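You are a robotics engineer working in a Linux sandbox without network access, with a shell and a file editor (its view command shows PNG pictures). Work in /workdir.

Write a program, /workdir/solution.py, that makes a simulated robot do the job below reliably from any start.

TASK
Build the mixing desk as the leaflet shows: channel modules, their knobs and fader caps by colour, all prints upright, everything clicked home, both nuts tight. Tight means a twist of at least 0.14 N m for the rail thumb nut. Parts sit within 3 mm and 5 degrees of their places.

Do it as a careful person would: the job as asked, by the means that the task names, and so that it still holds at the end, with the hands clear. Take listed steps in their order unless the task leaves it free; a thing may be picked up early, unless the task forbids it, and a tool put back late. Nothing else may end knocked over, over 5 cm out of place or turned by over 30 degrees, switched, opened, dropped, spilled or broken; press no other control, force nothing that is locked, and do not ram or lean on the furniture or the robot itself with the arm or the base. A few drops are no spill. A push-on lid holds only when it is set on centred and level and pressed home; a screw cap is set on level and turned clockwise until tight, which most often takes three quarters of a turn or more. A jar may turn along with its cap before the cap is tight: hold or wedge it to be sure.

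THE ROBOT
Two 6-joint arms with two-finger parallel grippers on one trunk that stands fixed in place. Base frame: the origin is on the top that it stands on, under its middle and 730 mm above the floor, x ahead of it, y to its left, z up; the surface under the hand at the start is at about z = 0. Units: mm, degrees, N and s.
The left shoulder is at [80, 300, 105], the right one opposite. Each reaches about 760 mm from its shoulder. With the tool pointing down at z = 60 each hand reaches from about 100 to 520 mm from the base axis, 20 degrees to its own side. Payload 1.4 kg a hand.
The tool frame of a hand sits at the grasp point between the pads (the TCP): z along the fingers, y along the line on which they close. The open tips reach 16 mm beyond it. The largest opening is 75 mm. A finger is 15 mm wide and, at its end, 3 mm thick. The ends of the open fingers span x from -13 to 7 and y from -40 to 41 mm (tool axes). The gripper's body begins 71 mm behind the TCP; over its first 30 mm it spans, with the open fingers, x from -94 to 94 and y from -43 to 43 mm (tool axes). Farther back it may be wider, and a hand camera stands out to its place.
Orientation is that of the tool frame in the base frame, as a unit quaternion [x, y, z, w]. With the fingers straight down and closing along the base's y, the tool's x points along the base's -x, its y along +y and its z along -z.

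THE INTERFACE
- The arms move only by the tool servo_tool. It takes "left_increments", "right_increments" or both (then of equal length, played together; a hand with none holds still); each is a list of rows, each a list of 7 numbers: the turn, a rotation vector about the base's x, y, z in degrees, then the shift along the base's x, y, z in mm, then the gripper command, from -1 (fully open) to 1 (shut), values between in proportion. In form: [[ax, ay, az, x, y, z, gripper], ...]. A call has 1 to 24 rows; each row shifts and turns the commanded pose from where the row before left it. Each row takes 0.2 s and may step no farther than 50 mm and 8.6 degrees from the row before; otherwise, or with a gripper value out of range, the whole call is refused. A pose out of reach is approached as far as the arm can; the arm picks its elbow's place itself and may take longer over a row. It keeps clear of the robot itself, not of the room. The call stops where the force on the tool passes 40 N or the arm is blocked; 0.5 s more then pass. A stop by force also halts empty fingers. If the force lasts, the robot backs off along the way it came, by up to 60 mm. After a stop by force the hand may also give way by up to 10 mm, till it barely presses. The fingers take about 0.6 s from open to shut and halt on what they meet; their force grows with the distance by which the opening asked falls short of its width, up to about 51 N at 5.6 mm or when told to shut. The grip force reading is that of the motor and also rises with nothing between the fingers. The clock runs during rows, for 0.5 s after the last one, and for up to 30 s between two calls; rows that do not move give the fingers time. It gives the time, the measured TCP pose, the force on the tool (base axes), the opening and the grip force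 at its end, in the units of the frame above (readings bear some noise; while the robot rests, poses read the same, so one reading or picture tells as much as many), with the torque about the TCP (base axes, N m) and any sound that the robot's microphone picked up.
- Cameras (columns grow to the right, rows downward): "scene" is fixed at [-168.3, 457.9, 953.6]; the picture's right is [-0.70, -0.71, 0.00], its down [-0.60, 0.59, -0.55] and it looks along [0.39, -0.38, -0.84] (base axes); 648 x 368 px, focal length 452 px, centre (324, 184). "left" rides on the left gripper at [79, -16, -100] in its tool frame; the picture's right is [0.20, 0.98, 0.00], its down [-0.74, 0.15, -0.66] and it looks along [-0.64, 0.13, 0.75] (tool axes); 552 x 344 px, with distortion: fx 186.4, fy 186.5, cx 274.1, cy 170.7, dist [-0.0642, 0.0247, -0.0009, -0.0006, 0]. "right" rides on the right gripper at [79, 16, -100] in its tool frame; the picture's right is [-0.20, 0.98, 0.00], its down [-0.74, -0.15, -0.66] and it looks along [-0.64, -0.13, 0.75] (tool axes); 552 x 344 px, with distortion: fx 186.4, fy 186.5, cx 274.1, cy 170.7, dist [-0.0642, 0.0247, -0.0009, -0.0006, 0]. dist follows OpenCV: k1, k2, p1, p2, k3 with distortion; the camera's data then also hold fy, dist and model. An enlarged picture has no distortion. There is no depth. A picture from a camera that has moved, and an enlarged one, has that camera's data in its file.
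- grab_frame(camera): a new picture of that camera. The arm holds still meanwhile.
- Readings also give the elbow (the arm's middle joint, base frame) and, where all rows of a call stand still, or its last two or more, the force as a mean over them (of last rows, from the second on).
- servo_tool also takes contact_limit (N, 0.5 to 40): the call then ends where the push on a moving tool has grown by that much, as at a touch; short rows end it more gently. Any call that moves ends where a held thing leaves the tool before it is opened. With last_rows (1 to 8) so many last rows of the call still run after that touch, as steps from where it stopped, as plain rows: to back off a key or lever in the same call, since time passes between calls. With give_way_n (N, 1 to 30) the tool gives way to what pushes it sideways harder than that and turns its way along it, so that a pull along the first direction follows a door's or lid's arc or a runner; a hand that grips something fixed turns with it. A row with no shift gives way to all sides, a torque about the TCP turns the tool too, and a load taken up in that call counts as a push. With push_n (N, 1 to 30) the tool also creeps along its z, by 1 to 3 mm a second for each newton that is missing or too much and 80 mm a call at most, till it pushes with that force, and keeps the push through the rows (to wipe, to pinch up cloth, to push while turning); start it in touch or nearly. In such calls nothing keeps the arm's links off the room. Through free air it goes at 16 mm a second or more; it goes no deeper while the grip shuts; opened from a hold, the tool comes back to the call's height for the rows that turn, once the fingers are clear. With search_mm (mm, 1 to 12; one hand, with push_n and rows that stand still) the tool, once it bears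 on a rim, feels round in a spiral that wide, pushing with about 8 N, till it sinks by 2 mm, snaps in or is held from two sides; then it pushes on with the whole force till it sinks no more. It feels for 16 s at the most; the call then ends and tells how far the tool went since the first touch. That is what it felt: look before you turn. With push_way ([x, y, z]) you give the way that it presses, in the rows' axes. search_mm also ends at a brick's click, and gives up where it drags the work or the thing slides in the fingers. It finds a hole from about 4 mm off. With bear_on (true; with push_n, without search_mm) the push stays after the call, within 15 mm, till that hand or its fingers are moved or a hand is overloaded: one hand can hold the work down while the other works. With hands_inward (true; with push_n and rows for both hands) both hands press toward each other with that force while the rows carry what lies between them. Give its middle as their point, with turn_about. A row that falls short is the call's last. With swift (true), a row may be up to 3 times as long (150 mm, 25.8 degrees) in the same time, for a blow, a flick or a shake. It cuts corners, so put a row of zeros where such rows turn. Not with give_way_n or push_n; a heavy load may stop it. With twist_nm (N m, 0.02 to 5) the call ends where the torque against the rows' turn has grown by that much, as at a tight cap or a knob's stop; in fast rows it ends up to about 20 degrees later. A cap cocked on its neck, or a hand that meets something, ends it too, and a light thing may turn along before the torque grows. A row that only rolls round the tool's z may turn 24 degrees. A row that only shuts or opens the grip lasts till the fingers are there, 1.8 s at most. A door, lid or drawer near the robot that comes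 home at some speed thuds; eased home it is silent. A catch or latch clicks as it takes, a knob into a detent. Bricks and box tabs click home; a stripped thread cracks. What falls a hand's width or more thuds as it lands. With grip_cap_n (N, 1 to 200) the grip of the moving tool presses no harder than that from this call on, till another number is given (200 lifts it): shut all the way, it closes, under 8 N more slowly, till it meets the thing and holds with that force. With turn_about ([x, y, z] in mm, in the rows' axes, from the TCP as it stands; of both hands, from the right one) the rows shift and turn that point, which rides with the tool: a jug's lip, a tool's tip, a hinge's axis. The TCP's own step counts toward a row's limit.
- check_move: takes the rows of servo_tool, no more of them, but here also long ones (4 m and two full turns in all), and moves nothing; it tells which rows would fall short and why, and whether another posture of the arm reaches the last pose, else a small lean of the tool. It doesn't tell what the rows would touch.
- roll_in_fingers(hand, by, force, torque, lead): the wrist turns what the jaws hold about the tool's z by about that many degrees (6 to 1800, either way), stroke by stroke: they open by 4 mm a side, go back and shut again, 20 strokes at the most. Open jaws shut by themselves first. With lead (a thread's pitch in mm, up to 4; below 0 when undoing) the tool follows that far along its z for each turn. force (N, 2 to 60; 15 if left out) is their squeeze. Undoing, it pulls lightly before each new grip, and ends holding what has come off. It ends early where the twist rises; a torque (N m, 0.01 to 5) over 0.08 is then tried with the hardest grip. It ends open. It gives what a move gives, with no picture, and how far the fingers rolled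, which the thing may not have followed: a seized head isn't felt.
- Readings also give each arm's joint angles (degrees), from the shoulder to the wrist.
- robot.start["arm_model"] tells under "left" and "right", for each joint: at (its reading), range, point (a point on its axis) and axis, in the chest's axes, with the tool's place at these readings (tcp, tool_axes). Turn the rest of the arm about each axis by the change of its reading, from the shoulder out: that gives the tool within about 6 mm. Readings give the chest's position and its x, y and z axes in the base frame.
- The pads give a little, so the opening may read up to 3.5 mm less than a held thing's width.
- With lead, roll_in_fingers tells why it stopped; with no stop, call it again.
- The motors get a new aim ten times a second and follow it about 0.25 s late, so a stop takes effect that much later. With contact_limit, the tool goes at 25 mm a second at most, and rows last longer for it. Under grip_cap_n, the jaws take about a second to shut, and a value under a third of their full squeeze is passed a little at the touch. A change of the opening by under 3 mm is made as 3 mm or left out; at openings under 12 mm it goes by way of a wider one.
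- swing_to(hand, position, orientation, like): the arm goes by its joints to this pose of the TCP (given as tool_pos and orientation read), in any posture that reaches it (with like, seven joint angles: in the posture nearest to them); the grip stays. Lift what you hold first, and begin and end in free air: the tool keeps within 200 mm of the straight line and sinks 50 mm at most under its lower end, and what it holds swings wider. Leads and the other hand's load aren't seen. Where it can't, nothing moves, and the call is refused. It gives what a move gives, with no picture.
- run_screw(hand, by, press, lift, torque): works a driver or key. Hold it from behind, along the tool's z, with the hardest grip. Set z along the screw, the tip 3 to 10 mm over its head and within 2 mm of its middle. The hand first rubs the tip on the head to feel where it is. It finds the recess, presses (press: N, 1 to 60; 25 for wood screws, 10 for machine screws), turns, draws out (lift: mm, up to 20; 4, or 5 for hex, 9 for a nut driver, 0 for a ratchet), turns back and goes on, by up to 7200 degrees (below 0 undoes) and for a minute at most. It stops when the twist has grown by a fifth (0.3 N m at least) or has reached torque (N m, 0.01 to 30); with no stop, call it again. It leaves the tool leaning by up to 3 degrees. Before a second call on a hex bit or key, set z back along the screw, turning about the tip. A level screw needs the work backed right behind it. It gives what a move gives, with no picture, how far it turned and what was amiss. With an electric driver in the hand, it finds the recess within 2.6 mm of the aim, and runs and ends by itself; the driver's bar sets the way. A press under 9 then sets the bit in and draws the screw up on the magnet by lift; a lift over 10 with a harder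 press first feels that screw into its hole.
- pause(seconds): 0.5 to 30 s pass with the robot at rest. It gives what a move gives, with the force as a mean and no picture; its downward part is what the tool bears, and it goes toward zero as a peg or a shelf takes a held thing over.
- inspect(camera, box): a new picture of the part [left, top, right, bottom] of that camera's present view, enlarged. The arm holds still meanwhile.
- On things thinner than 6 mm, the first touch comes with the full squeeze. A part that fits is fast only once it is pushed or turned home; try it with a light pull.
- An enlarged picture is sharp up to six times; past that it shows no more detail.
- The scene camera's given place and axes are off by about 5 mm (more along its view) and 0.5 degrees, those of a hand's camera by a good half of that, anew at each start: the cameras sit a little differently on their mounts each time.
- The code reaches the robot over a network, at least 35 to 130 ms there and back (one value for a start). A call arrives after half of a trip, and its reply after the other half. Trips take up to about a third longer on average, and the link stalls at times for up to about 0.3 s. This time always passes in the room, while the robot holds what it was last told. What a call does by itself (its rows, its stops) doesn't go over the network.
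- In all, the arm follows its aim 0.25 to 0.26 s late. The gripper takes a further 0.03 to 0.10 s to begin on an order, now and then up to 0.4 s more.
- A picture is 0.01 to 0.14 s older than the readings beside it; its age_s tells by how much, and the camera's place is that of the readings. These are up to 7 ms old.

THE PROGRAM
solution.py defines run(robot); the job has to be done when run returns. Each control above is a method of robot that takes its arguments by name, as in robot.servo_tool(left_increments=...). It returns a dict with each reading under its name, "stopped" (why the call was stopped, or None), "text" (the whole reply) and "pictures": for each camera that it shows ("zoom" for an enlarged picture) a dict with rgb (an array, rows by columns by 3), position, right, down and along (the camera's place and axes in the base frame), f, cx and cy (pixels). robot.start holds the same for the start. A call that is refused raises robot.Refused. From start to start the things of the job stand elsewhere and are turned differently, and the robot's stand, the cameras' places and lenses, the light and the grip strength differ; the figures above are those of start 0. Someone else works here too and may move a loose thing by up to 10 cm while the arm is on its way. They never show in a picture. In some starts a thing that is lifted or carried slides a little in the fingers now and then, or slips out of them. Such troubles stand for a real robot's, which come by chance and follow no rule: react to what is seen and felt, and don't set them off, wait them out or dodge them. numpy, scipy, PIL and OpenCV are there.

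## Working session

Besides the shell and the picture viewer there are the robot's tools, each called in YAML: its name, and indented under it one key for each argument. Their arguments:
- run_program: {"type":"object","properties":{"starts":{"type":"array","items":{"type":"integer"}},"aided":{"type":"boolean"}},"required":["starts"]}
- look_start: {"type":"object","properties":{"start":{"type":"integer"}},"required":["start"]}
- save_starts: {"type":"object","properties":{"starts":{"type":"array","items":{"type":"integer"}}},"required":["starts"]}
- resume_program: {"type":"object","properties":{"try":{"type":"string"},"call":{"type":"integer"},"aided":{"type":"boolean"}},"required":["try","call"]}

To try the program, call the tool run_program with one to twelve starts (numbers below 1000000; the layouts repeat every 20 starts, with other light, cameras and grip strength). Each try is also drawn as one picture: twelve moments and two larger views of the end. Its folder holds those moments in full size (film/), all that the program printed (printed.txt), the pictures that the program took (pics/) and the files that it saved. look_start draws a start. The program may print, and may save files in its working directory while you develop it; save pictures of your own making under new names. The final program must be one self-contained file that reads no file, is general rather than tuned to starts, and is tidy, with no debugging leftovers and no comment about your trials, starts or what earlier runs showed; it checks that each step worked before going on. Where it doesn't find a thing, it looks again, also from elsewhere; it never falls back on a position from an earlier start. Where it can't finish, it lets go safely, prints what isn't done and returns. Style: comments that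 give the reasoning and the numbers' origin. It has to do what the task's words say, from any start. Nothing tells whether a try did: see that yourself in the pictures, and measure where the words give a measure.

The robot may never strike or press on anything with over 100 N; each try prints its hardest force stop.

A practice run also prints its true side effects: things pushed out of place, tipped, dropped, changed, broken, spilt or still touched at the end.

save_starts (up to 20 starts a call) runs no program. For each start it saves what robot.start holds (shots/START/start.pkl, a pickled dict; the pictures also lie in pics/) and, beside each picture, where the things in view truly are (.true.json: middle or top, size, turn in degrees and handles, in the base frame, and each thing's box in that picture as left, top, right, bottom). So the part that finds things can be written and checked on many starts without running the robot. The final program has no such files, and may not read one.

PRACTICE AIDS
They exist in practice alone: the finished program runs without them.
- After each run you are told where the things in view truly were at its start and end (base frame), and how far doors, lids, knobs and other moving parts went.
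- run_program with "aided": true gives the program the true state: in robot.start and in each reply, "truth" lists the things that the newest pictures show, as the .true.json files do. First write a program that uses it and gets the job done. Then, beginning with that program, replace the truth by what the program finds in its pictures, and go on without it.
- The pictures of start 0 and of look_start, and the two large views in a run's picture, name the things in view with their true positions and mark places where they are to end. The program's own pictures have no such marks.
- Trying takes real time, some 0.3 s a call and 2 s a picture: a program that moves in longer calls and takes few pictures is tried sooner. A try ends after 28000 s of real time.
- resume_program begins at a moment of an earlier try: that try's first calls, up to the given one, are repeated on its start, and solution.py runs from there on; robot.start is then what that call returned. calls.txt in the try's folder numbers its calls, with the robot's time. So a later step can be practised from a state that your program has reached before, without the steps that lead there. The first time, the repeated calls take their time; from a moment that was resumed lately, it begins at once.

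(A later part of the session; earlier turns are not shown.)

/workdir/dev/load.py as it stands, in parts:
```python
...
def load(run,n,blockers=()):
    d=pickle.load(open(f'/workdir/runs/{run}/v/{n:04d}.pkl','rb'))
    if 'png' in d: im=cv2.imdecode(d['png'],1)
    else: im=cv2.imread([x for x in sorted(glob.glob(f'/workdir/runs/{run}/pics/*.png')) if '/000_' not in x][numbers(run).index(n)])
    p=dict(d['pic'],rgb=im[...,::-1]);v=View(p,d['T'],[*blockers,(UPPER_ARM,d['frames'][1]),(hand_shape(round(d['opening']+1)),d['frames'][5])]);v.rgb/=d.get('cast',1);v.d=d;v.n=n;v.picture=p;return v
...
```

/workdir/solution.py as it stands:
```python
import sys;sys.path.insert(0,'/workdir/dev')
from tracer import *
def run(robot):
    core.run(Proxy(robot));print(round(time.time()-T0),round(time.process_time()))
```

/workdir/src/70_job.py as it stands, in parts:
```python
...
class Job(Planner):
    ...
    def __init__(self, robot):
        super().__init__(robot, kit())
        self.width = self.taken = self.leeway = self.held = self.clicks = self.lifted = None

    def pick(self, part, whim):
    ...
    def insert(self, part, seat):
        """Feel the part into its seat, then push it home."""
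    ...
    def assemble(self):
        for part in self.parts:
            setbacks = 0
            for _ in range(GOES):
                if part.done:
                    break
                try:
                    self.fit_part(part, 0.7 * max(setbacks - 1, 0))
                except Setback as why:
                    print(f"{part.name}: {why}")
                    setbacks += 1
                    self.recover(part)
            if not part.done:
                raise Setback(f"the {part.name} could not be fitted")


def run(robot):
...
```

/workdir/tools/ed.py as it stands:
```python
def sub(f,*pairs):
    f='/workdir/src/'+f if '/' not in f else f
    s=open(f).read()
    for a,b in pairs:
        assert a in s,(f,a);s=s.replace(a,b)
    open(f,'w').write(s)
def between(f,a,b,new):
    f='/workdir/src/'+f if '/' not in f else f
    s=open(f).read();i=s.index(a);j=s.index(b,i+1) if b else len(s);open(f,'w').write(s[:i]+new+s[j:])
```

```bash
cd /workdir; cat src/55_blobs.py src/60_planner.py; cat dev/hook.py dev/tracer.py dev/load.py
```

```text
# --------------------------------------------------------------------------
# Searching for parts
# --------------------------------------------------------------------------

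# middle: a point at the height of the board that lines up with it; way: its long axis.
Blob = namedtuple("Blob", "tone middle way radius")


def blobs(view, wanted, thorough):
    """Patches of paint, then clusters of edges, that no known thing explains.

    wanted tells which points of the table are of interest. A thorough search
    also looks at what lies on top of known things.
    """
    rows, columns = np.indices(view.size[::-1])
    ground = at_height(view.eye, view.rays(np.c_[columns.ravel(), rows.ravel()]), BOARD)
    ground = ground.reshape(view.rgb.shape)
    free, lines = wanted(ground), np.zeros(ground.shape[:2], np.uint8)
    for shape, T in view.blockers:
        if shape is FURNITURE or thorough and shape.marks:
            edges = view.edges(shape, T)
            half = edges.across[:, ::-1] * (1, -1) * (norm(edges.gain) * edges.length / 2)[:, None]
            ends = np.stack([edges.pixel - half, edges.pixel + half], 1)
            cv2.polylines(lines, np.rint(ends).astype(np.int32), False, 1, 7)
        else:
            # The robot's own parts are modelled more roughly than the kit.
            margin = disc(3 if shape.marks else 9)
            free &= cv2.dilate(view.covered((s, T) for s in shape.solids), margin) == 0
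    masks = {tone: mask & free for tone, mask in view.tones.items()}
    change = np.stack([cv2.Sobel(view.rgb, -1, k, 1 - k) / 8 for k in (0, 1)], -1)
    strength = norm(change).max(-1) / (cv2.blur(view.rgb.mean(-1), (7, 7)) + 20)
    masks[None] = (strength > 1.2 * CLEAR_EDGE) & free & (lines == 0)
    found = []
    for tone, mask in masks.items():
        mask = cv2.morphologyEx(mask.view(np.uint8), cv2.MORPH_CLOSE, disc(2 if tone else 4))
        count, labels = cv2.connectedComponents(cv2.morphologyEx(mask, cv2.MORPH_OPEN, disc(1)))
        for label in range(1, count):
            points = ground[labels == label][:, :2].astype(np.float32)
            middle, sides, angle = cv2.minAreaRect(points)
            if len(points) >= 15 and min(sides) > 5 and max(sides) > 9:
                found.append(Blob(tone, np.r_[middle, BOARD], angle + 90 * (sides[1] > sides[0]),
                                  np.hypot(*sides) / 2))
    return found


def could_be(part, blob):
    """Whether paint and size allow it. Seen from above, a knob shows hardly any paint."""
    size = blob.radius / part.shape.radius
    if blob.tone:
        return blob.tone == part.tone and 0.35 < size < 2.2
    return ((part.tone not in TONES or isinstance(part, Knob))
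            and (0.15 if part.long else 0.5) < size < 2.5)


def guesses(part, blob, view, floor, turns):
    """Poses in which the part, in one of these turns from upright, would make that blob."""
    axis = np.ptp(part.shape.corners, axis=0).argmax()
    ray, poses = unit(blob.middle - view.eye), []
    # Only a piece of a long part may have shown.
    slack = max(part.shape.radius - 15 - blob.radius, 0) * part.long
    shifts = np.linspace(-slack, slack, 1 + 2 * int(slack / 20 + 0.7)) * (slack > 6)
    for R, yaw in itertools.product(turns, range(0, 360, 180 if part.long else 30)):
        R = turn(Z, blob.way - 90 * axis + yaw) @ R
        if all(abs(R - seen @ part.same).max((1, 2)).min() > 0.2 for seen in poses):
            poses.append(R)
    for R, shift in itertools.product(poses, shifts):
        rise = apply(part.lying(R, np.zeros(3)), part.shape.centre)[2]
        # Near the board's edge it may lie on either level.
        for ground in {floor.ground(view.eye + 7 * aside, ray, rise) for aside in (X, Y, -X, -Y)}:
            middle = at_height(view.eye, ray, ground + rise) + shift * turn(Z, blob.way)[:3, 0]
            yield part.lying(R, np.r_[middle[:2], ground])


def best_fit(part, view, poses):
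    """Search roughly from each pose, then fit from the four that promise most."""
    spread, rough = leeway(1.5 + 130 / part.shape.radius, 2.5 + part.shape.radius / 16), []
    for T in poses:
        edges, pivot = view.edges(part.shape, T), apply(T, part.shape.centre)
        if len(edges.pixel) >= 12:
            z, share = search(view, edges, pivot, spread)
            rough.append(((share - 0.2) * edges.weight @ edges.length, nudge(spread @ z, pivot) @ T))
    rough.sort(key=lambda guess: -guess[0])
    fits = [part.marked_down(view, fit([(part.shape, T)], view, spread / 2)) for _, T in rough[:4]]
    return max(fits, key=merit, default=None)


def recognise(view, blob, parts, floor, thorough):
    """The part that explains the blob best, with its fit. Upright is tried first, then the
    other ways to lie, and for painted parts or in a thorough search also leaning ones."""
    leaning = [turn(axis, angle) for axis in (X, Y) for angle in range(30, 360, 30)]
    stages = (lambda part: part.rests[:1], lambda part: part.rests[1:],
              lambda part: leaning * bool(blob.tone or thorough) * (not part.long))
    found = []
    for stage in stages:
        for part in {id(p.shape): p for p in parts[::-1] if could_be(p, blob)}.values():
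            best = best_fit(part, view, guesses(part, blob, view, floor, stage(part)))
            if (best and part.credible(view, best, 0.7) and part.wears_its_tone(view, best.T)
                    and weakest_side(view, part.shape, best.T) > 0.42):
                found.append((merit(best), part, best))
        if any(best.score > part.least_score + 0.1 for _, part, best in found):
            break
    return max(found, key=lambda entry: entry[0], default=(0, None, None))[1:]


class Scout(Bench):
    """Finds the loose parts."""

    def missing(self):
        return [part for part in self.parts if part.T is None]

    def identify(self, arm, view, thorough):
        """Enlarge all that a wide view does not explain and try the missing parts on it."""
        def enlarged(point, radius):
            return arm.look(self.things(), point, radius + 15)

        for part in self.missing():
            if part.holder is not None and view.shows_well(place(part.holder)[None] + 20 * Z)[0]:
                zoom = enlarged(apply(part.holder, part.shape.centre), part.shape.radius)
                found = fit([(part.shape, part.holder)], zoom, leeway(1, 1.5))
                if part.credible(zoom, found, 0.7):
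                    self.note(arm, part, zoom, found, view)
        for blob in blobs(view, self.in_reach, thorough):
            parts = [part for part in self.missing() if could_be(part, blob)]
            ray = unit(blob.middle - view.eye)
            middle = at_height(view.eye, ray, self.floor.ground(view.eye, ray, 8) + 8)
            if view.hidden(middle[None])[0] or norm(middle - view.eye) > 450:
                continue
            picture = view
            part, found = recognise(view, blob, [p for p in parts if p.long], self.floor, thorough)
            short = [p for p in parts if not p.long]
            if short and not part:
                picture = enlarged(middle, max(blob.radius, *(p.shape.radius for p in short)))
                part, found = recognise(picture, blob, short, self.floor, thorough)
            if part:
                self.note(arm, part, picture, found, view)

    def note(self, arm, part, picture, found, view):
        """Take down a part found in a picture, and strike it off the wide view."""
        part.adopt(picture, found, self.floor)
        if part.T is not None and (picture is view or not picture.inside(
                picture.project(apply(part.T, part.shape.corners))).all()):
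            self.inspect(arm, part)
        if part.T is not None:
            view.blockers.append((part.shape, part.T))

    def survey(self, wanted, centre, size):
        """Search about a rectangle till the wanted parts are found; twice, then everywhere."""
        for margin, thorough in ((130, False), (130, True), (2000, True)):
            for arm, view in self.sweep(centre, size, margin):
                self.identify(arm, view, thorough)
                if all(part.T is not None for part in wanted):
                    return

    def inspect(self, arm, part):
        """Look at a part from where the arm is; forget its place if it is not there."""
        view = arm.look(self.things(but=part), part.middle, part.shape.radius + 12)
        if not part.study(view, self.floor):
            part.forget()
        return part.T is not None

    def confirm(self, part, views=0):
        """Look at a part from so many sides, and from up to four till it is sure which way
        round it is."""
        bearings = []

        def elsewhere(q, eyes):
            aside = eyes - part.middle
            apart = [angle_between(aside[:, :2], bearing) for bearing in bearings]
            return ((angle_between(aside, Z) - 45) / 12) ** 2 - np.min(apart or [0], 0) / 25

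        while part.T is not None and len(bearings) < (views if part.sure else 4):
            arm = self.visit(part.middle, elsewhere, 220, but=part)
            if not arm:
                break
            bearings.append(place(arm.camera(arm.q))[:2] - part.middle[:2])
            self.inspect(arm, part)

    def find(self, part):
        """Know where a part is and which way round."""
        self.confirm(part)
        if part.T is None:
            self.survey([part], part.last_seen, (100, 100))
            self.confirm(part)
        if part.T is None:
            raise Setback("it is not to be found")


# --------------------------------------------------------------------------
# Choosing how to hold a part, and where to put it down for a better hold
# --------------------------------------------------------------------------

# Each open finger stands so far off the part. The hand comes in and leaves along its
# fingers by BACK.
FINGER_GAP, BACK = 4.5, 35.0

# Above this cost, putting a part down on the way is worth a thought.
DIRECT_LIMIT = 6

Plan = namedtuple("Plan", "cost arm tool width direct", defaults=(False,))
NO_PLAN = Plan(np.inf, None, None, None)


def open_for(width):
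    return np.minimum(np.rint(width + 2 * FINGER_GAP), WIDEST)


def way_out(part, holds):
    """How far the hand has to draw back till its tips have left the part."""
    return np.maximum(BACK, TIP + 8 - apply(inv(holds), part.shape.corners)[..., 2].min(-1))


def backed(tools, by):
    moved = tools.copy()
    moved[..., :3, 3] -= np.asarray(by)[..., None] * tools[..., :3, 2]
    return moved


class Planner(Scout):
    """Costs are on one scale: 1 is as bad as a hand that leans by 30 degrees."""

    def __init__(self, robot, parts):
        super().__init__(robot, parts)
        # The arm that holds a part, if any.
        self.arm = None

    @property
    def reserve(self):
        """Millimetres and degrees kept in hand while it is not known how the part will sit."""
        return 0 if self.arm else 1.5

    def posture_cost(self, arm, tools, *others):
        """The cost of tool poses, if the arm reaches them and the others that go with them."""
        q = np.array([arm.joints(T) for T in (tools, *others)])
        spare, lean = spare_range(q).min(0), angle_between(tools[..., :3, 2], -Z)
        # A stretched elbow turns far for a small step outwards.
        cost = ((lean / 30) ** 2 + (np.maximum(8 - spare, 0) / 6) ** 2
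                + (np.maximum(60 - q[..., 2].min(0), 0) / 20) ** 2)
        return np.where((spare > self.reserve) & (lean < 68 - self.reserve), cost, np.inf)

    def crowding(self, arm, room, tools, widths):
        """The cost of how near the open hand comes to other things."""
        gaps, openings = np.zeros(len(tools)), open_for(widths)
        for opening in np.unique(openings):
            these = openings == opening
            gaps[these] = arm.clearance(room, arm.joints(tools[these]),
                                        hand_balls(opening, arm.sign))
        return np.where(gaps > 2 * self.reserve - 2, (np.maximum(8 - gaps, 0) / 4) ** 2, np.inf)

    def site(self, arm, room, part, T, holds, toll=0):
        """For each hold, the least cost of having the part at T, and the tool's pose for it.

        There the hand comes and goes both empty and, from above, with the part.
        """
        tools = T @ np.array(part.same)[:, None] @ holds.T
        away = backed(tools, way_out(part, holds.T))
        cost = self.posture_cost(arm, tools, away, at(0, 0, part.lift) @ tools) + toll
        # The clearance takes longest, so only the easiest postures are tried for it.
        order = np.argsort(cost, None)[:np.isfinite(cost).sum()]
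        result = np.full(cost.shape, np.inf)
        for batch in np.array_split(order, range(150, len(order), 150)):
            k = np.unravel_index(batch, cost.shape)
            result[k] = cost[k] + np.maximum(*(self.crowding(arm, room, poses[k], holds.width[k[1]])
                                               for poses in (tools, away)))
            if len(batch) and cost[k][-1] > result.min() + 4:
                break
        turns = result.argmin(0), np.arange(len(holds.T))
        return result[turns], tools[turns]

    def direct(self, part, T, rooms, seatings):
        """The best way to take the part from a pose straight to its seat."""
        plans = []
        for arm, room, toll in zip(self.arms, rooms, seatings):
            cost, tools = self.site(arm, room, part, T, part.holds, toll)
            k = cost.argmin()
            plans.append(Plan(cost[k], arm, tools[k], part.holds.width[k], True))
        return min(plans, key=lambda plan: plan.cost)

    def attitudes(self, arm, part, hold, width):
        """For each rest, the best way to let go of it: cost, rest, and the tool's pose with
        the part's middle over the origin and all just clear of the plane z = 0."""
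        hand = hand_balls(open_for(width), arm.sign)
        for rest in part.rests[not part.stands:]:
            options = []
            for same, lean in itertools.product(part.same, range(0, part.lean + 1, 8)):
                T = part.lying(rest @ same, np.zeros(3))
                middle = apply(T, part.shape.centre)
                upright = swing((T @ hold)[:3, 2], -Z)
                if norm(upright) - lean > 64:
                    continue
                leaned = nudge(np.r_[unit(upright) * min(lean, norm(upright)), 0, 0, 0], middle) @ T
                rise = max(1 - apply(leaned, part.skin)[:, 2].min(),
                           2 - (apply(leaned @ hold, hand[:, :3])[:, 2] - hand[:, 3]).min())
                options.append(((max(norm(upright) - lean, 0) / 35) ** 2 + (lean / 20) ** 2
                                + (rise / 6) ** 2, T, at(0, 0, rise) @ leaned @ hold))
            if options:
                yield min(options, key=lambda option: option[0])

    def spots(self, arm, room, part, lying, tool, width):
        """Free, flat places to let go in that attitude: the cheapest few, as moves from the
        origin. Places that the other arm reaches as well are better."""
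        points = np.mgrid[-260:120:20, -560:561:20, :1].reshape(3, -1).T.astype(float)
        points[:, 2] = room.height_at(points)
        far = sum(((norm((points - place(each.stand))[:, :2]) - 330) / 130) ** 2 * weight
                  for each, weight in ((arm, 1), (self.other(arm), 0.3)))
        free = (points[:, 2] <= BOARD + 1) & (room.gaps(points + 16 * Z, np.zeros(1)) > 24)
        best = np.flatnonzero(free)[np.argsort(far[free])[:120]]
        moves = np.array([at(points[k]) for k in best])[:, None] @ turn(Z, np.arange(0, 360, 30))
        tools = moves @ tool
        cost = far[best, None] + self.posture_cost(
            arm, tools, backed(tools, BACK), at(0, 0, part.lift) @ tools)
        # Leave room for the fingers all round.
        outline = apply(lying, part.skin)[::5] * (1, 1, 0)
        outline = np.vstack([outline, outline + 14 * unit(outline)])
        for k in zip(*np.unravel_index(np.argsort(cost, None)[:np.isfinite(cost).sum()], cost.shape)):
            if np.ptp(room.height_at(apply(moves[k], outline))) < 1:
                crowding = self.crowding(arm, room, tools[k][None], np.array([width]))[0]
                if np.isfinite(crowding):
                    yield cost[k] + crowding / 4, moves[k]

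    def layover(self, arm, part, hold, width, rooms, seatings):
        """Where to put down a part so held that the next hold serves better."""
        room, best = rooms[self.arms.index(arm)], NO_PLAN
        for cost, lying, tool in sorted(self.attitudes(arm, part, hold, width), key=lambda a: a[0]):
            spots = self.spots(arm, room, part, lying, tool, width)
            for more, move in itertools.islice(spots, 0, 9, 4):
                # Failing a way on to the seat, a lie nearer to upright is a gain.
                if cost + more < best.cost:
                    onward = min(self.direct(part, move @ lying, rooms, seatings).cost,
                                 12 + angle_between(lying[:3, 2], Z) / 6)
                    if cost + more + onward < best.cost:
                        best = Plan(cost + more + onward, arm, move @ tool, width)
        return best

    def outlook(self, part, whim):
        """Each arm's room, and its costs of seating the part by each hold. With a whim, chance
        has a say, so that a hold that has failed is not chosen again and again."""
        rooms = [self.room(arm, but=part) for arm in self.arms]
        return rooms, [self.site(arm, room, part, part.seat, part.holds)[0] + part.holds.cost
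                       + whim * self.chance.exponential(1, len(part.holds.T))
                       for arm, room in zip(self.arms, rooms)]

    def choose(self, part, whim):
        """The arm and the tool's pose to pick the part up with."""
        rooms, seatings = self.outlook(part, whim)
        best, holds = self.direct(part, part.T, rooms, seatings), part.holds
        if best.cost < DIRECT_LIMIT:
            return best
        offers = []
        for arm, room in zip(self.arms, rooms):
            toll = holds.cost + whim * self.chance.exponential(1, len(holds.T))
            cost, tools = self.site(arm, room, part, part.T, holds, toll)
            for k in np.argsort(cost)[:min(24, np.isfinite(cost).sum())]:
                # A first, quick rating: by how far from upright the part would then lie.
                gains = [more + angle_between(lying[:3, 2], Z) / 15
                         for more, lying, _ in self.attitudes(arm, part, holds.T[k], holds.width[k])]
                offers.append((cost[k] + min(gains, default=np.inf), cost[k], arm, tools[k], k))
        for _, cost, arm, tool, k in sorted(offers, key=lambda offer: offer[0])[:3]:
            cost += self.layover(arm, part, holds.T[k], holds.width[k], rooms, seatings).cost
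            if cost < best.cost:
                best = Plan(cost, arm, tool, holds.width[k])
        if not np.isfinite(best.cost):
            raise Setback("no hand can get at it")
        return best
"""dev layer: logs pictures with their model poses"""
import core,pickle,time,os
from core import *
T0=time.time()
LOG=open('log.txt','a',buffering=1)
def log(*a): print(f'[{time.time()-T0:5.0f} c{Proxy.n}]',*a,file=LOG)
class Proxy:
    n=0
    def __init__(s,r): s._r=r;s.start=r.start;s.Refused=r.Refused;s.last=r.start
    def __getattr__(s,k):
        f=getattr(s._r,k)
        def g(**kw):
            r=f(**kw);Proxy.n+=1
            if 'left_tool_pos' in r: s.last=r
            if r.get('stopped'): log('STOPPED',r['stopped'])
            for l in r['text'].splitlines():
                if l.startswith('heard'): log(l)
            return r
        return g
os.makedirs('v',exist_ok=True)
_init=View.__init__
def init(s,picture,T,blockers=()): _init(s,picture,T,blockers);s.picture=picture
View.__init__=init
_look=Arm.look
def look(s,*a,**k):
    v=_look(s,*a,**k);v.n=Proxy.n
    pickle.dump(dict(png=cv2.imencode('.png',v.picture['rgb'][...,::-1])[1],pic={k:x for k,x in v.picture.items() if k!='rgb'},T=v.T,q=s.q,arm=s.name,opening=s.opening,errors=s.errors,cast=s.cast,stand=s.stand,mount=s.mount,frames=s.frames(s.q)),open(f'v/{v.n:04d}.pkl','wb'))
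    return v
Arm.look=look
TRAIL=open('trail.pkl','ab')
_play=Arm.play
def play(s,path,*a,**k):
    a0=s.aim
    try: _play(s,path,*a,**k)
    finally: pickle.dump(('play',Proxy.n,s.name,a0,s.aim,s.q,s.force,s.torque,s.opening),TRAIL);TRAIL.flush()
Arm.play=play
"""dev layer: log what the job does"""
from hook import *
def wrap(cls,name,after=None,before=None):
    f=getattr(cls,name)
    def g(s,*a,**k):
        if before: before(s,*a,**k)
        r=f(s,*a,**k)
        if after: after(s,r,*a,**k)
        return r
    setattr(cls,name,g)
def tilt(T): return round(float(angle_between(T[:3,2],Z)),1)
def htilt(T): return None if T is None else round(float(angle_between(T[:3,2],-Z)))
r1=lambda x:np.round(x,1)
wrap(Part,'study',lambda s,r,v,f:log('study',s.name,getattr(v,'n',0),r,r1(s.middle),'tilt',tilt(s.T),'ev',s.evidence.round()))
wrap(Planner,'choose',lambda s,r,p,w:log('choose',p.name,r.arm.name,'cost',r1(r.cost),'lean',htilt(r.tool),'w',r1(r.width),'hold',r1(place(inv(p.T)@r.tool)),htilt(inv(p.T)@r.tool)))
wrap(Job,'look_at_load',lambda s,r,p,v:log('  load',v.n,f'{r.score:.2f} {r.length:.0f} open {s.arm.opening}',r1(step_of(s.held@inv(s.taken),apply(s.taken,p.shape.centre)))))
wrap(Job,'look_at_desk',lambda s,r,a,v,p:log('  desk',v.n,f'{r.score:.2f} {r.length:.0f}',r1(step_of(r.T,place(p.seat)))))
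def _loc(s,r,p):
    T=r[0];log('  at',r1(place(T)-place(p.seat)),'tilt',r1(swing(Z,T[:3,2])[:2]),'feet',r1(apply(T,p.feet)[:,:2]-place(p.seat)[:2]).ravel() if len(p.feet)>1 else '','F',s.arm.force)
wrap(Job,'locate',_loc)
_press=Job.press
def press(s,*a,**k):
    rows=[];play=s.arm.play;t0=place(s.arm.tool)
    def p(*a,**k): play(*a,**k);rows.append(f'{(place(s.arm.tool)-t0)[2]:.1f}:{s.arm.force[2]:.0f}')
    s.arm.play=p
    try: r=_press(s,*a,**k)
    finally: del s.arm.play
    log('  press',r,*rows,'side',r1(place(s.arm.tool)-t0)[:2]);return r
Job.press=press
wrap(Job,'seat',before=lambda s,p,t:log('SEAT',p.name,'lean',htilt(t),'q',s.arm.joints(t).round()))
wrap(Job,'put_down',before=lambda s,p,t:log('PUT',p.name,'lean',htilt(t),'at',r1(place(t@s.held)),'tilt',tilt(t@s.held)))
wrap(Job,'find_on_desk',lambda s,r,a,p:log('  on desk',p.name,f'{r.score:.2f}',r1(place(r.T)-place(p.seat)),'tilt',tilt(r.T)))
wrap(Job,'near_seat',lambda s,r,a,p,*k:log('HOME',p.name,r))
wrap(Job,'stroke',lambda s,r,p:log('STROKE',r[0].name,len(r[1]),'lean',htilt(r[1][0])))
wrap(Job,'wind',lambda s,r,a,p:log('  wind',r,'T',a.torque[2],'F',r1(a.force),'open',a.opening))
def _go(s,p,w):
    s.arms[0].play([s.arms[0].aim],rest=0);snapshot(s,p.name)
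wrap(Job,'fit_part',before=_go)
def _print(*a): log('PRINT',*a);print(*[str(x)[:110] for x in a])
core.print=_print
def snapshot(job,tag):
    d=dict(n=Proxy.n,arms=[{k:v for k,v in a.__dict__.items() if k not in('robot',)} for a in job.arms],parts=[{k:getattr(p,k) for k in('T','doubt','evidence','seated','done','last_seen')} for p in job.parts],
           job={k:getattr(job,k) for k in('width','taken','leeway','held','clicks','lifted')},arm=job.arm and job.arm.name)
    os.makedirs('s',exist_ok=True);pickle.dump(d,open(f's/{Proxy.n:04d}.pkl','wb'));log('snapshot',Proxy.n,tag)
def restore(robot,path):
    d=pickle.load(open(path,'rb'));start=robot.start
    class Rb: pass
    Rb.start=pickle.load(open(f"/workdir/shots/{int(path.split('start')[1].split('/')[0])%20}/start.pkl",'rb'))
    job=Job(Rb);px=Proxy(robot);Proxy.n=d['n']
    for a,x in zip(job.arms,d['arms']): a.__dict__.update(x);a.robot=px
    for p,x in zip(job.parts,d['parts']): p.__dict__.update(x)
    job.__dict__.update(d['job']);job.arm=d['arm'] and job.arms[d['arm']=='right'];job.furnish();return job
from core import *
def numbers(run): return sorted(int(os.path.basename(f)[:4]) for f in glob.glob(f'/workdir/runs/{run}/v/*.pkl'))
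def load(run,n,blockers=()):
    d=pickle.load(open(f'/workdir/runs/{run}/v/{n:04d}.pkl','rb'))
    if 'png' in d: im=cv2.imdecode(d['png'],1)
    else: im=cv2.imread([x for x in sorted(glob.glob(f'/workdir/runs/{run}/pics/*.png')) if '/000_' not in x][numbers(run).index(n)])
    p=dict(d['pic'],rgb=im[...,::-1]);v=View(p,d['T'],[*blockers,(UPPER_ARM,d['frames'][1]),(hand_shape(round(d['opening']+1)),d['frames'][5])]);v.rgb/=d.get('cast',1);v.d=d;v.n=n;v.picture=p;return v
def bench(run,parts=()):
    s=int(run.split('start')[1])
    class Rb: start=pickle.load(open(f'/workdir/shots/{s%20}/start.pkl','rb'))
    b=Planner(Rb,list(parts))
    for n in numbers(run):
        d=pickle.load(open(f'/workdir/runs/{run}/v/{n:04d}.pkl','rb'));a=b.arms[d['arm']=='right'];a.errors,a.stand,a.mount=d['errors'],d['stand'],d['mount'];a.cast=d.get('cast',np.ones(3))
    b.furnish();return b
def show_blobs(v,B,sc=1):
    im=draw(v,[],sc)
    for bl in B:
        u=v.project(bl.middle)*sc;r=bl.radius*v.focal[0]/((bl.middle-v.eye)@v.T[:3,2])*sc
        cv2.circle(im,u.astype(int),int(r),{'red':(0,0,255),'green':(0,255,0),'blue':(255,0,0),'yellow':(0,255,255),'orange':(0,128,255),None:(255,0,255)}[bl.tone],1)
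    return im
def job_at(run,n):
    d=pickle.load(open(f'/workdir/runs/{run}/s/{n:04d}.pkl','rb'))
    class Rb: start=pickle.load(open(f"/workdir/shots/{int(run.split('start')[1])%20}/start.pkl",'rb'))
    job=Job(Rb)
    for a,x in zip(job.arms,d['arms']): a.__dict__.update(x)
    for p,x in zip(job.parts,d['parts']): p.__dict__.update(x)
    job.__dict__.update(d['job']);job.arm=d['arm'] and job.arms[d['arm']=='right'];job.furnish();return job
def named(job,name): return [p for p in job.parts if p.name==name][0]
```

```bash
cd /workdir; cat dev/id1.py dev/ds.py; ls runs; df -h /workdir | tail -1
```

```text
import sys;sys.path.insert(0,'/workdir/dev')
from ds import *
s=int(sys.argv[1]);run=RUNS[s];parts=kit();b=bench(run,parts)
wide=None;ims=[];t0=time.time()
TR=[(t['name'],apply(inv(desk_true(s)),np.array(t['centre'],float)),t['tilt']) for t in truth(s)]
def report(p,f,v,t):
    c=apply(f.T,(p.shape.corners.min(0)+p.shape.corners.max(0))/2);near=min(TR,key=lambda x:norm(x[1]-c))
    print(f'{v.n} {p.name:18s} sc {f.score:.2f} w {weakest_side(v,p.shape,f.T):.2f} len {f.length:.0f} tilt {angle_between(f.T[:3,2],Z):.0f} ev {p.evidence.round()} t {time.time()-t:.1f}', (c-near[1]).round(1) if norm(c-near[1])<25 else c.round(), near[0][:14] if norm(c-near[1])<25 else '',near[2] if norm(c-near[1])<25 else '')
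    ims.append(label(crop(draw(v,[(p.shape,p.T)],2),v,p.shape,p.T,2,30),p.name))
for l in open(f'/workdir/runs/{run}/log.txt'):
    w=l.split(']',1)[1].replace('[',' ').replace(']',' ').split()
    if w[0]=='wide':
        wide=load(run,int(w[1]),b.things())
        for x in blobs(wide,b.in_reach,False):
            miss=[p for p in parts if p.T is None and p.long];t=time.time()
            if wide.hidden(x.middle[None]+Z*5)[0]: continue
            p,f=recognise(wide,x,miss,b.floor,False)
            if p: p.adopt(wide,f);report(p,f,wide,t);wide.blockers.append((p.shape,p.T))
    if w[0]=='zoom':
        v=load(run,int(w[1]),b.things());x=Blob(None if w[2]=='None' else w[2],np.array(w[3:6],float),float(w[6]),float(w[7]));t=time.time()
        if v.hidden(x.middle[None]+Z*5)[0]: continue
        p,f=recognise(v,x,[p for p in parts if p.T is None and not p.long],b.floor,False)
        if p: p.adopt(v,f);report(p,f,v,t)
print('missing',[p.name for p in parts if p.T is None],time.time()-t0)
sheet(ims,7,cell=(220,200),out=f'/workdir/view/id{s}.png')

for p in parts:
    if p.holder is not None: p.T=p.holder
pickle.dump({p.name:p.T for p in parts},open(f'/workdir/dev/found{s}.pkl','wb'))
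from load import *
RUNS={int(r.split('start')[1]):os.path.basename(r) for r in glob.glob('/workdir/runs/016_start*')}
def zooms(s):
    out=[]
    for l in open(f'/workdir/runs/{RUNS[s]}/log.txt'):
        w=l.split(']',1)[1].split()
        if w[0] in('zoom',): out.append(int(w[1]))
    return out
def seeing(s,p,r=15,blockers=()):
    """zooms that show base-frame point p"""
    p=apply(inv(desk_true(s)),np.array(p,float));out=[]
    for n in zooms(s):
        d=pickle.load(open(f'/workdir/runs/{RUNS[s]}/v/{n:04d}.pkl','rb'))
        v=View(dict(d['pic'],rgb=np.zeros((344,552,3),np.uint8)),d['T']);k=v.focal[0]/((p-v.eye)@v.T[:3,2])
        if k>1.2 and v.inside(v.project(p),min(r*k,120)): out.append(load(RUNS[s],n,blockers))
    return out,p
def rectify(v,T,xr,yr,k=10):
    """picture of plane z=0 of T: up = +x, right = -y"""
    x=np.arange(xr[1],xr[0],-1/k)-.5/k;y=np.arange(yr[1],yr[0],-1/k)-.5/k
    G=np.stack([*np.meshgrid(x,y,indexing='ij'),0*x[:,None]*y],-1)
    return np.clip(v.colours(v.project(apply(T,G.reshape(-1,3))).reshape(len(x),len(y),2)),0,255).astype(np.uint8)[...,::-1].copy()
def gridded(im,xr,yr,k=10,step=5):
    for x in range(int(np.ceil(xr[0]/step))*step,int(xr[1])+1,step):
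        r=int((xr[1]-x)*k);im[r:r+1,::4]=(255,0,255);cv2.putText(im,str(x),(0,r),0,.35,(255,255,255))
    for y in range(int(np.ceil(yr[0]/step))*step,int(yr[1])+1,step):
        c=int((yr[1]-y)*k);im[::4,c:c+1]=(255,0,255);cv2.putText(im,str(y),(c,10),0,.35,(255,255,255))
    return im
002_start0
003_start11
004_start11
005_start11
005_start31
006_start11
007_start11
008_start11
009_start11
010_start11
011_start11
012_start1
012_start11
012_start24
013_start11
014_start11
015_start14
015_start3
015_start7
015_start9
016_start12
016_start16
016_start19
016_start2
016_start3
016_start4
016_start5
016_start7
017_start0
017_start1
017_start11
017_start14
018_start0
019_start0
020_start14
021_start14
022_start14
/dev/vda        252G  3.0G   79G   4% /
```

```bash
cd /workdir; sed -i 's/p.adopt(wide,f);report(p,f,wide,t);wide.blockers.append((p.shape,p.T))/p.adopt(wide,f,b.floor);p.T is None or (report(p,f,wide,t),wide.blockers.append((p.shape,p.T)))/; s/p.adopt(v,f);report(p,f,v,t)/p.adopt(v,f,b.floor);print("rejected",p.name) if p.T is None else report(p,f,v,t)/' dev/id1.py; (python dev/id1.py 19 > /tmp/a19.txt 2>&1 &  python dev/id1.py 7 > /tmp/a7.txt 2>&1; wait); cat /tmp/a19.txt /tmp/a7.txt
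```

```text
47 rail               sc 0.89 w 0.76 len 531 tilt 0 ev [286. 247.] t 0.3 [-1.1  0.3 -0.7] module clamp r 0
52 phones knob        sc 0.86 w 0.91 len 133 tilt 2 ev [69. 10.] t 1.2 [ -41. -209.  -31.]  
55 battery            sc 0.76 w 0.84 len 477 tilt 37 ev [197.  87.  87.  51.] t 5.3 [ 0.4 -2.  -4.9] plug-in batter 35
59 meter              sc 0.86 w 0.96 len 550 tilt 1 ev [283. 104. 104. 124.] t 1.2 [-1.2  0.4 -3.7] level meter mo 0
61 left nut           sc 0.83 w 0.81 len 117 tilt 1 ev [57. 34.] t 0.2 [-2.9  0.8  0.4] rail thumb nut 0
62 green knob         sc 0.86 w 0.92 len 137 tilt 1 ev [70. 12.] t 0.2 [-1.9  1.3  0.1] green channel  0
65 red knob           sc 0.81 w 0.95 len 104 tilt 2 ev [76. 10.] t 0.2 [-2.3  0.3 -2.1] red channel kn 0
67 blue knob          sc 0.72 w 0.85 len 113 tilt 89 ev [43.  9.] t 2.4 [-0.6 -0.2  1.5] blue channel k 90
74 right nut          sc 0.70 w 0.82 len 117 tilt 0 ev [45. 15.] t 0.8 [-1.9  1.3 -1.5] rail thumb nut 0
76 master knob        sc 0.60 w 0.62 len 182 tilt 2 ev [52. 23.] t 0.8 [  -8. -261.  -29.]  
80 yellow module      sc 0.78 w 0.90 len 856 tilt 3 ev [389. 204. 210. 197.] t 0.2 [-1.1  1.4 -0.7] yellow channel 0
80 blue module        sc 0.79 w 0.94 len 809 tilt 1 ev [361. 185. 194. 197.] t 0.4 [-0.9  1.2 -1.3] blue channel m 0
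94 green module       sc 0.82 w 0.94 len 688 tilt 1 ev [327. 164. 149. 156.] t 0.4 [ 1.2  2.3 -2. ] green channel  0
95 red fader cap      sc 0.85 w 0.99 len 125 tilt 9 ev [65. 49. 43. 49.] t 0.2 [-0.7 -0.7 -0.5] red fader cap 0
96 yellow fader cap   sc 0.83 w 0.95 len 116 tilt 87 ev [56. 42. 41. 39.] t 0.7 [-1.5  1.2  3.3] yellow fader c 90
98 green fader cap    sc 0.83 w 0.91 len 116 tilt 89 ev [55. 42. 41. 42.] t 0.5 [-1.6  0.  -0.4] green fader ca 90
109 red module         sc 0.81 w 0.97 len 786 tilt 0 ev [369. 174. 172. 140.] t 0.4 [ 0.   1.9 -2.8] red channel mo 0
113 blue fader cap     sc 0.92 w 0.99 len 125 tilt 27 ev [73. 48. 46. 48.] t 0.3 [-183.  340.  -37.]  
missing ['yellow knob', 'aerial'] 29.15701127052307
49 red knob           sc 0.89 w 0.95 len 136 tilt 0 ev [74. 12.] t 0.3 [-1.  -0.6 -0.9] red channel kn 0
50 green knob         sc 0.80 w 0.82 len 112 tilt 90 ev [50.  9.] t 0.9 [-1.  -0.9 -1.1] green channel  90
51 blue knob          sc 0.91 w 0.90 len 136 tilt 1 ev [76. 11.] t 0.3 [-0.9 -0.4 -0.6] blue channel k 0
52 left nut           sc 0.90 w 0.91 len 117 tilt 1 ev [64. 40.] t 0.9 [-1.1 -0.1 -0.9] rail thumb nut 0
53 meter              sc 0.91 w 0.95 len 564 tilt 23 ev [318. 101. 101. 152.] t 0.8 [-0.2 -0.7 -2.4] level meter mo 23
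54 right nut          sc 0.85 w 0.88 len 117 tilt 0 ev [60. 38.] t 0.2 [-1.  -0.3 -1.3] rail thumb nut 0
64 yellow knob        sc 0.73 w 0.86 len 113 tilt 1 ev [61. 12.] t 0.2 [-4.1 -3.7 -3.9] yellow channel 0
69 battery            sc 0.71 w 0.92 len 487 tilt 1 ev [177. 110. 113.  36.] t 3.6 [ 173. -340.  -23.]  
73 master knob        sc 0.61 w 0.60 len 220 tilt 3 ev [55.  8.] t 0.1 [ -17. -272.  -29.]  
82 yellow module      sc 0.77 w 0.85 len 871 tilt 1 ev [370. 204. 195. 184.] t 0.3 [-0.9  0.   0.7] yellow channel 0
82 blue module        sc 0.84 w 0.96 len 780 tilt 1 ev [387. 172. 175. 182.] t 0.3 [-0.3  0.3 -0.2] blue channel m 0
82 rail               sc 0.90 w 0.90 len 514 tilt 3 ev [284. 223.] t 0.2 [-3.4  0.2 -5.3] module clamp r 7
83 red fader cap      sc 0.87 w 0.94 len 125 tilt 37 ev [66. 45. 47. 47.] t 1.2 [-1.4  0.4 -0.4] red fader cap 37
91 red module         sc 0.76 w 0.94 len 862 tilt 2 ev [312. 123. 110. 111.] t 0.4 [-0.3  2.8 -0.5] red channel mo 0
91 green module       sc 0.76 w 0.92 len 764 tilt 1 ev [312. 152. 155. 154.] t 0.2 [-0.2  2.7 -0.7] green channel  0
94 green fader cap    sc 0.95 w 0.96 len 125 tilt 1 ev [75. 45. 49. 45.] t 0.2 [-1.3  1.8 -0.8] green fader ca 0
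107 yellow fader cap   sc 0.90 w 0.97 len 125 tilt 32 ev [68. 42. 43. 41.] t 1.3 [-1.1  3.2 -4.1] yellow fader c 32
122 blue fader cap     sc 0.95 w 0.98 len 125 tilt 1 ev [75. 38. 48. 41.] t 0.2 [-2.   0.   1.2] blue fader cap 0
missing ['phones knob', 'aerial'] 35.26855659484863
```

```bash
cd /workdir; python - <<'E'
import sys;sys.path.insert(0,'tools')
from ed import *
sub('src/70_job.py',("""                except Setback as why:
                    print(f"{part.name}: {why}")""","""                except (Setback, self.refused) as why:
                    print(f"{part.name}: {why}")"""),
("""        super().__init__(robot, kit())
""","""        super().__init__(robot, kit())
        self.refused = robot.Refused
"""))
sub('dev/load.py',("""    class Rb: start=pickle.load(open(f"/workdir/shots/{int(run.split('start')[1])%20}/start.pkl",'rb'))""","""    class Rb: Refused=KeyError;start=pickle.load(open(f"/workdir/shots/{int(run.split('start')[1])%20}/start.pkl",'rb'))"""))
sub('dev/tracer.py',("    class Rb: pass","    class Rb: Refused=robot.Refused"))
E
cd /tmp && mkdir -p t && cd t && python -c "
import sys;sys.path.insert(0,'/workdir')
import solution;print('ok')"
```

```text
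ok
```

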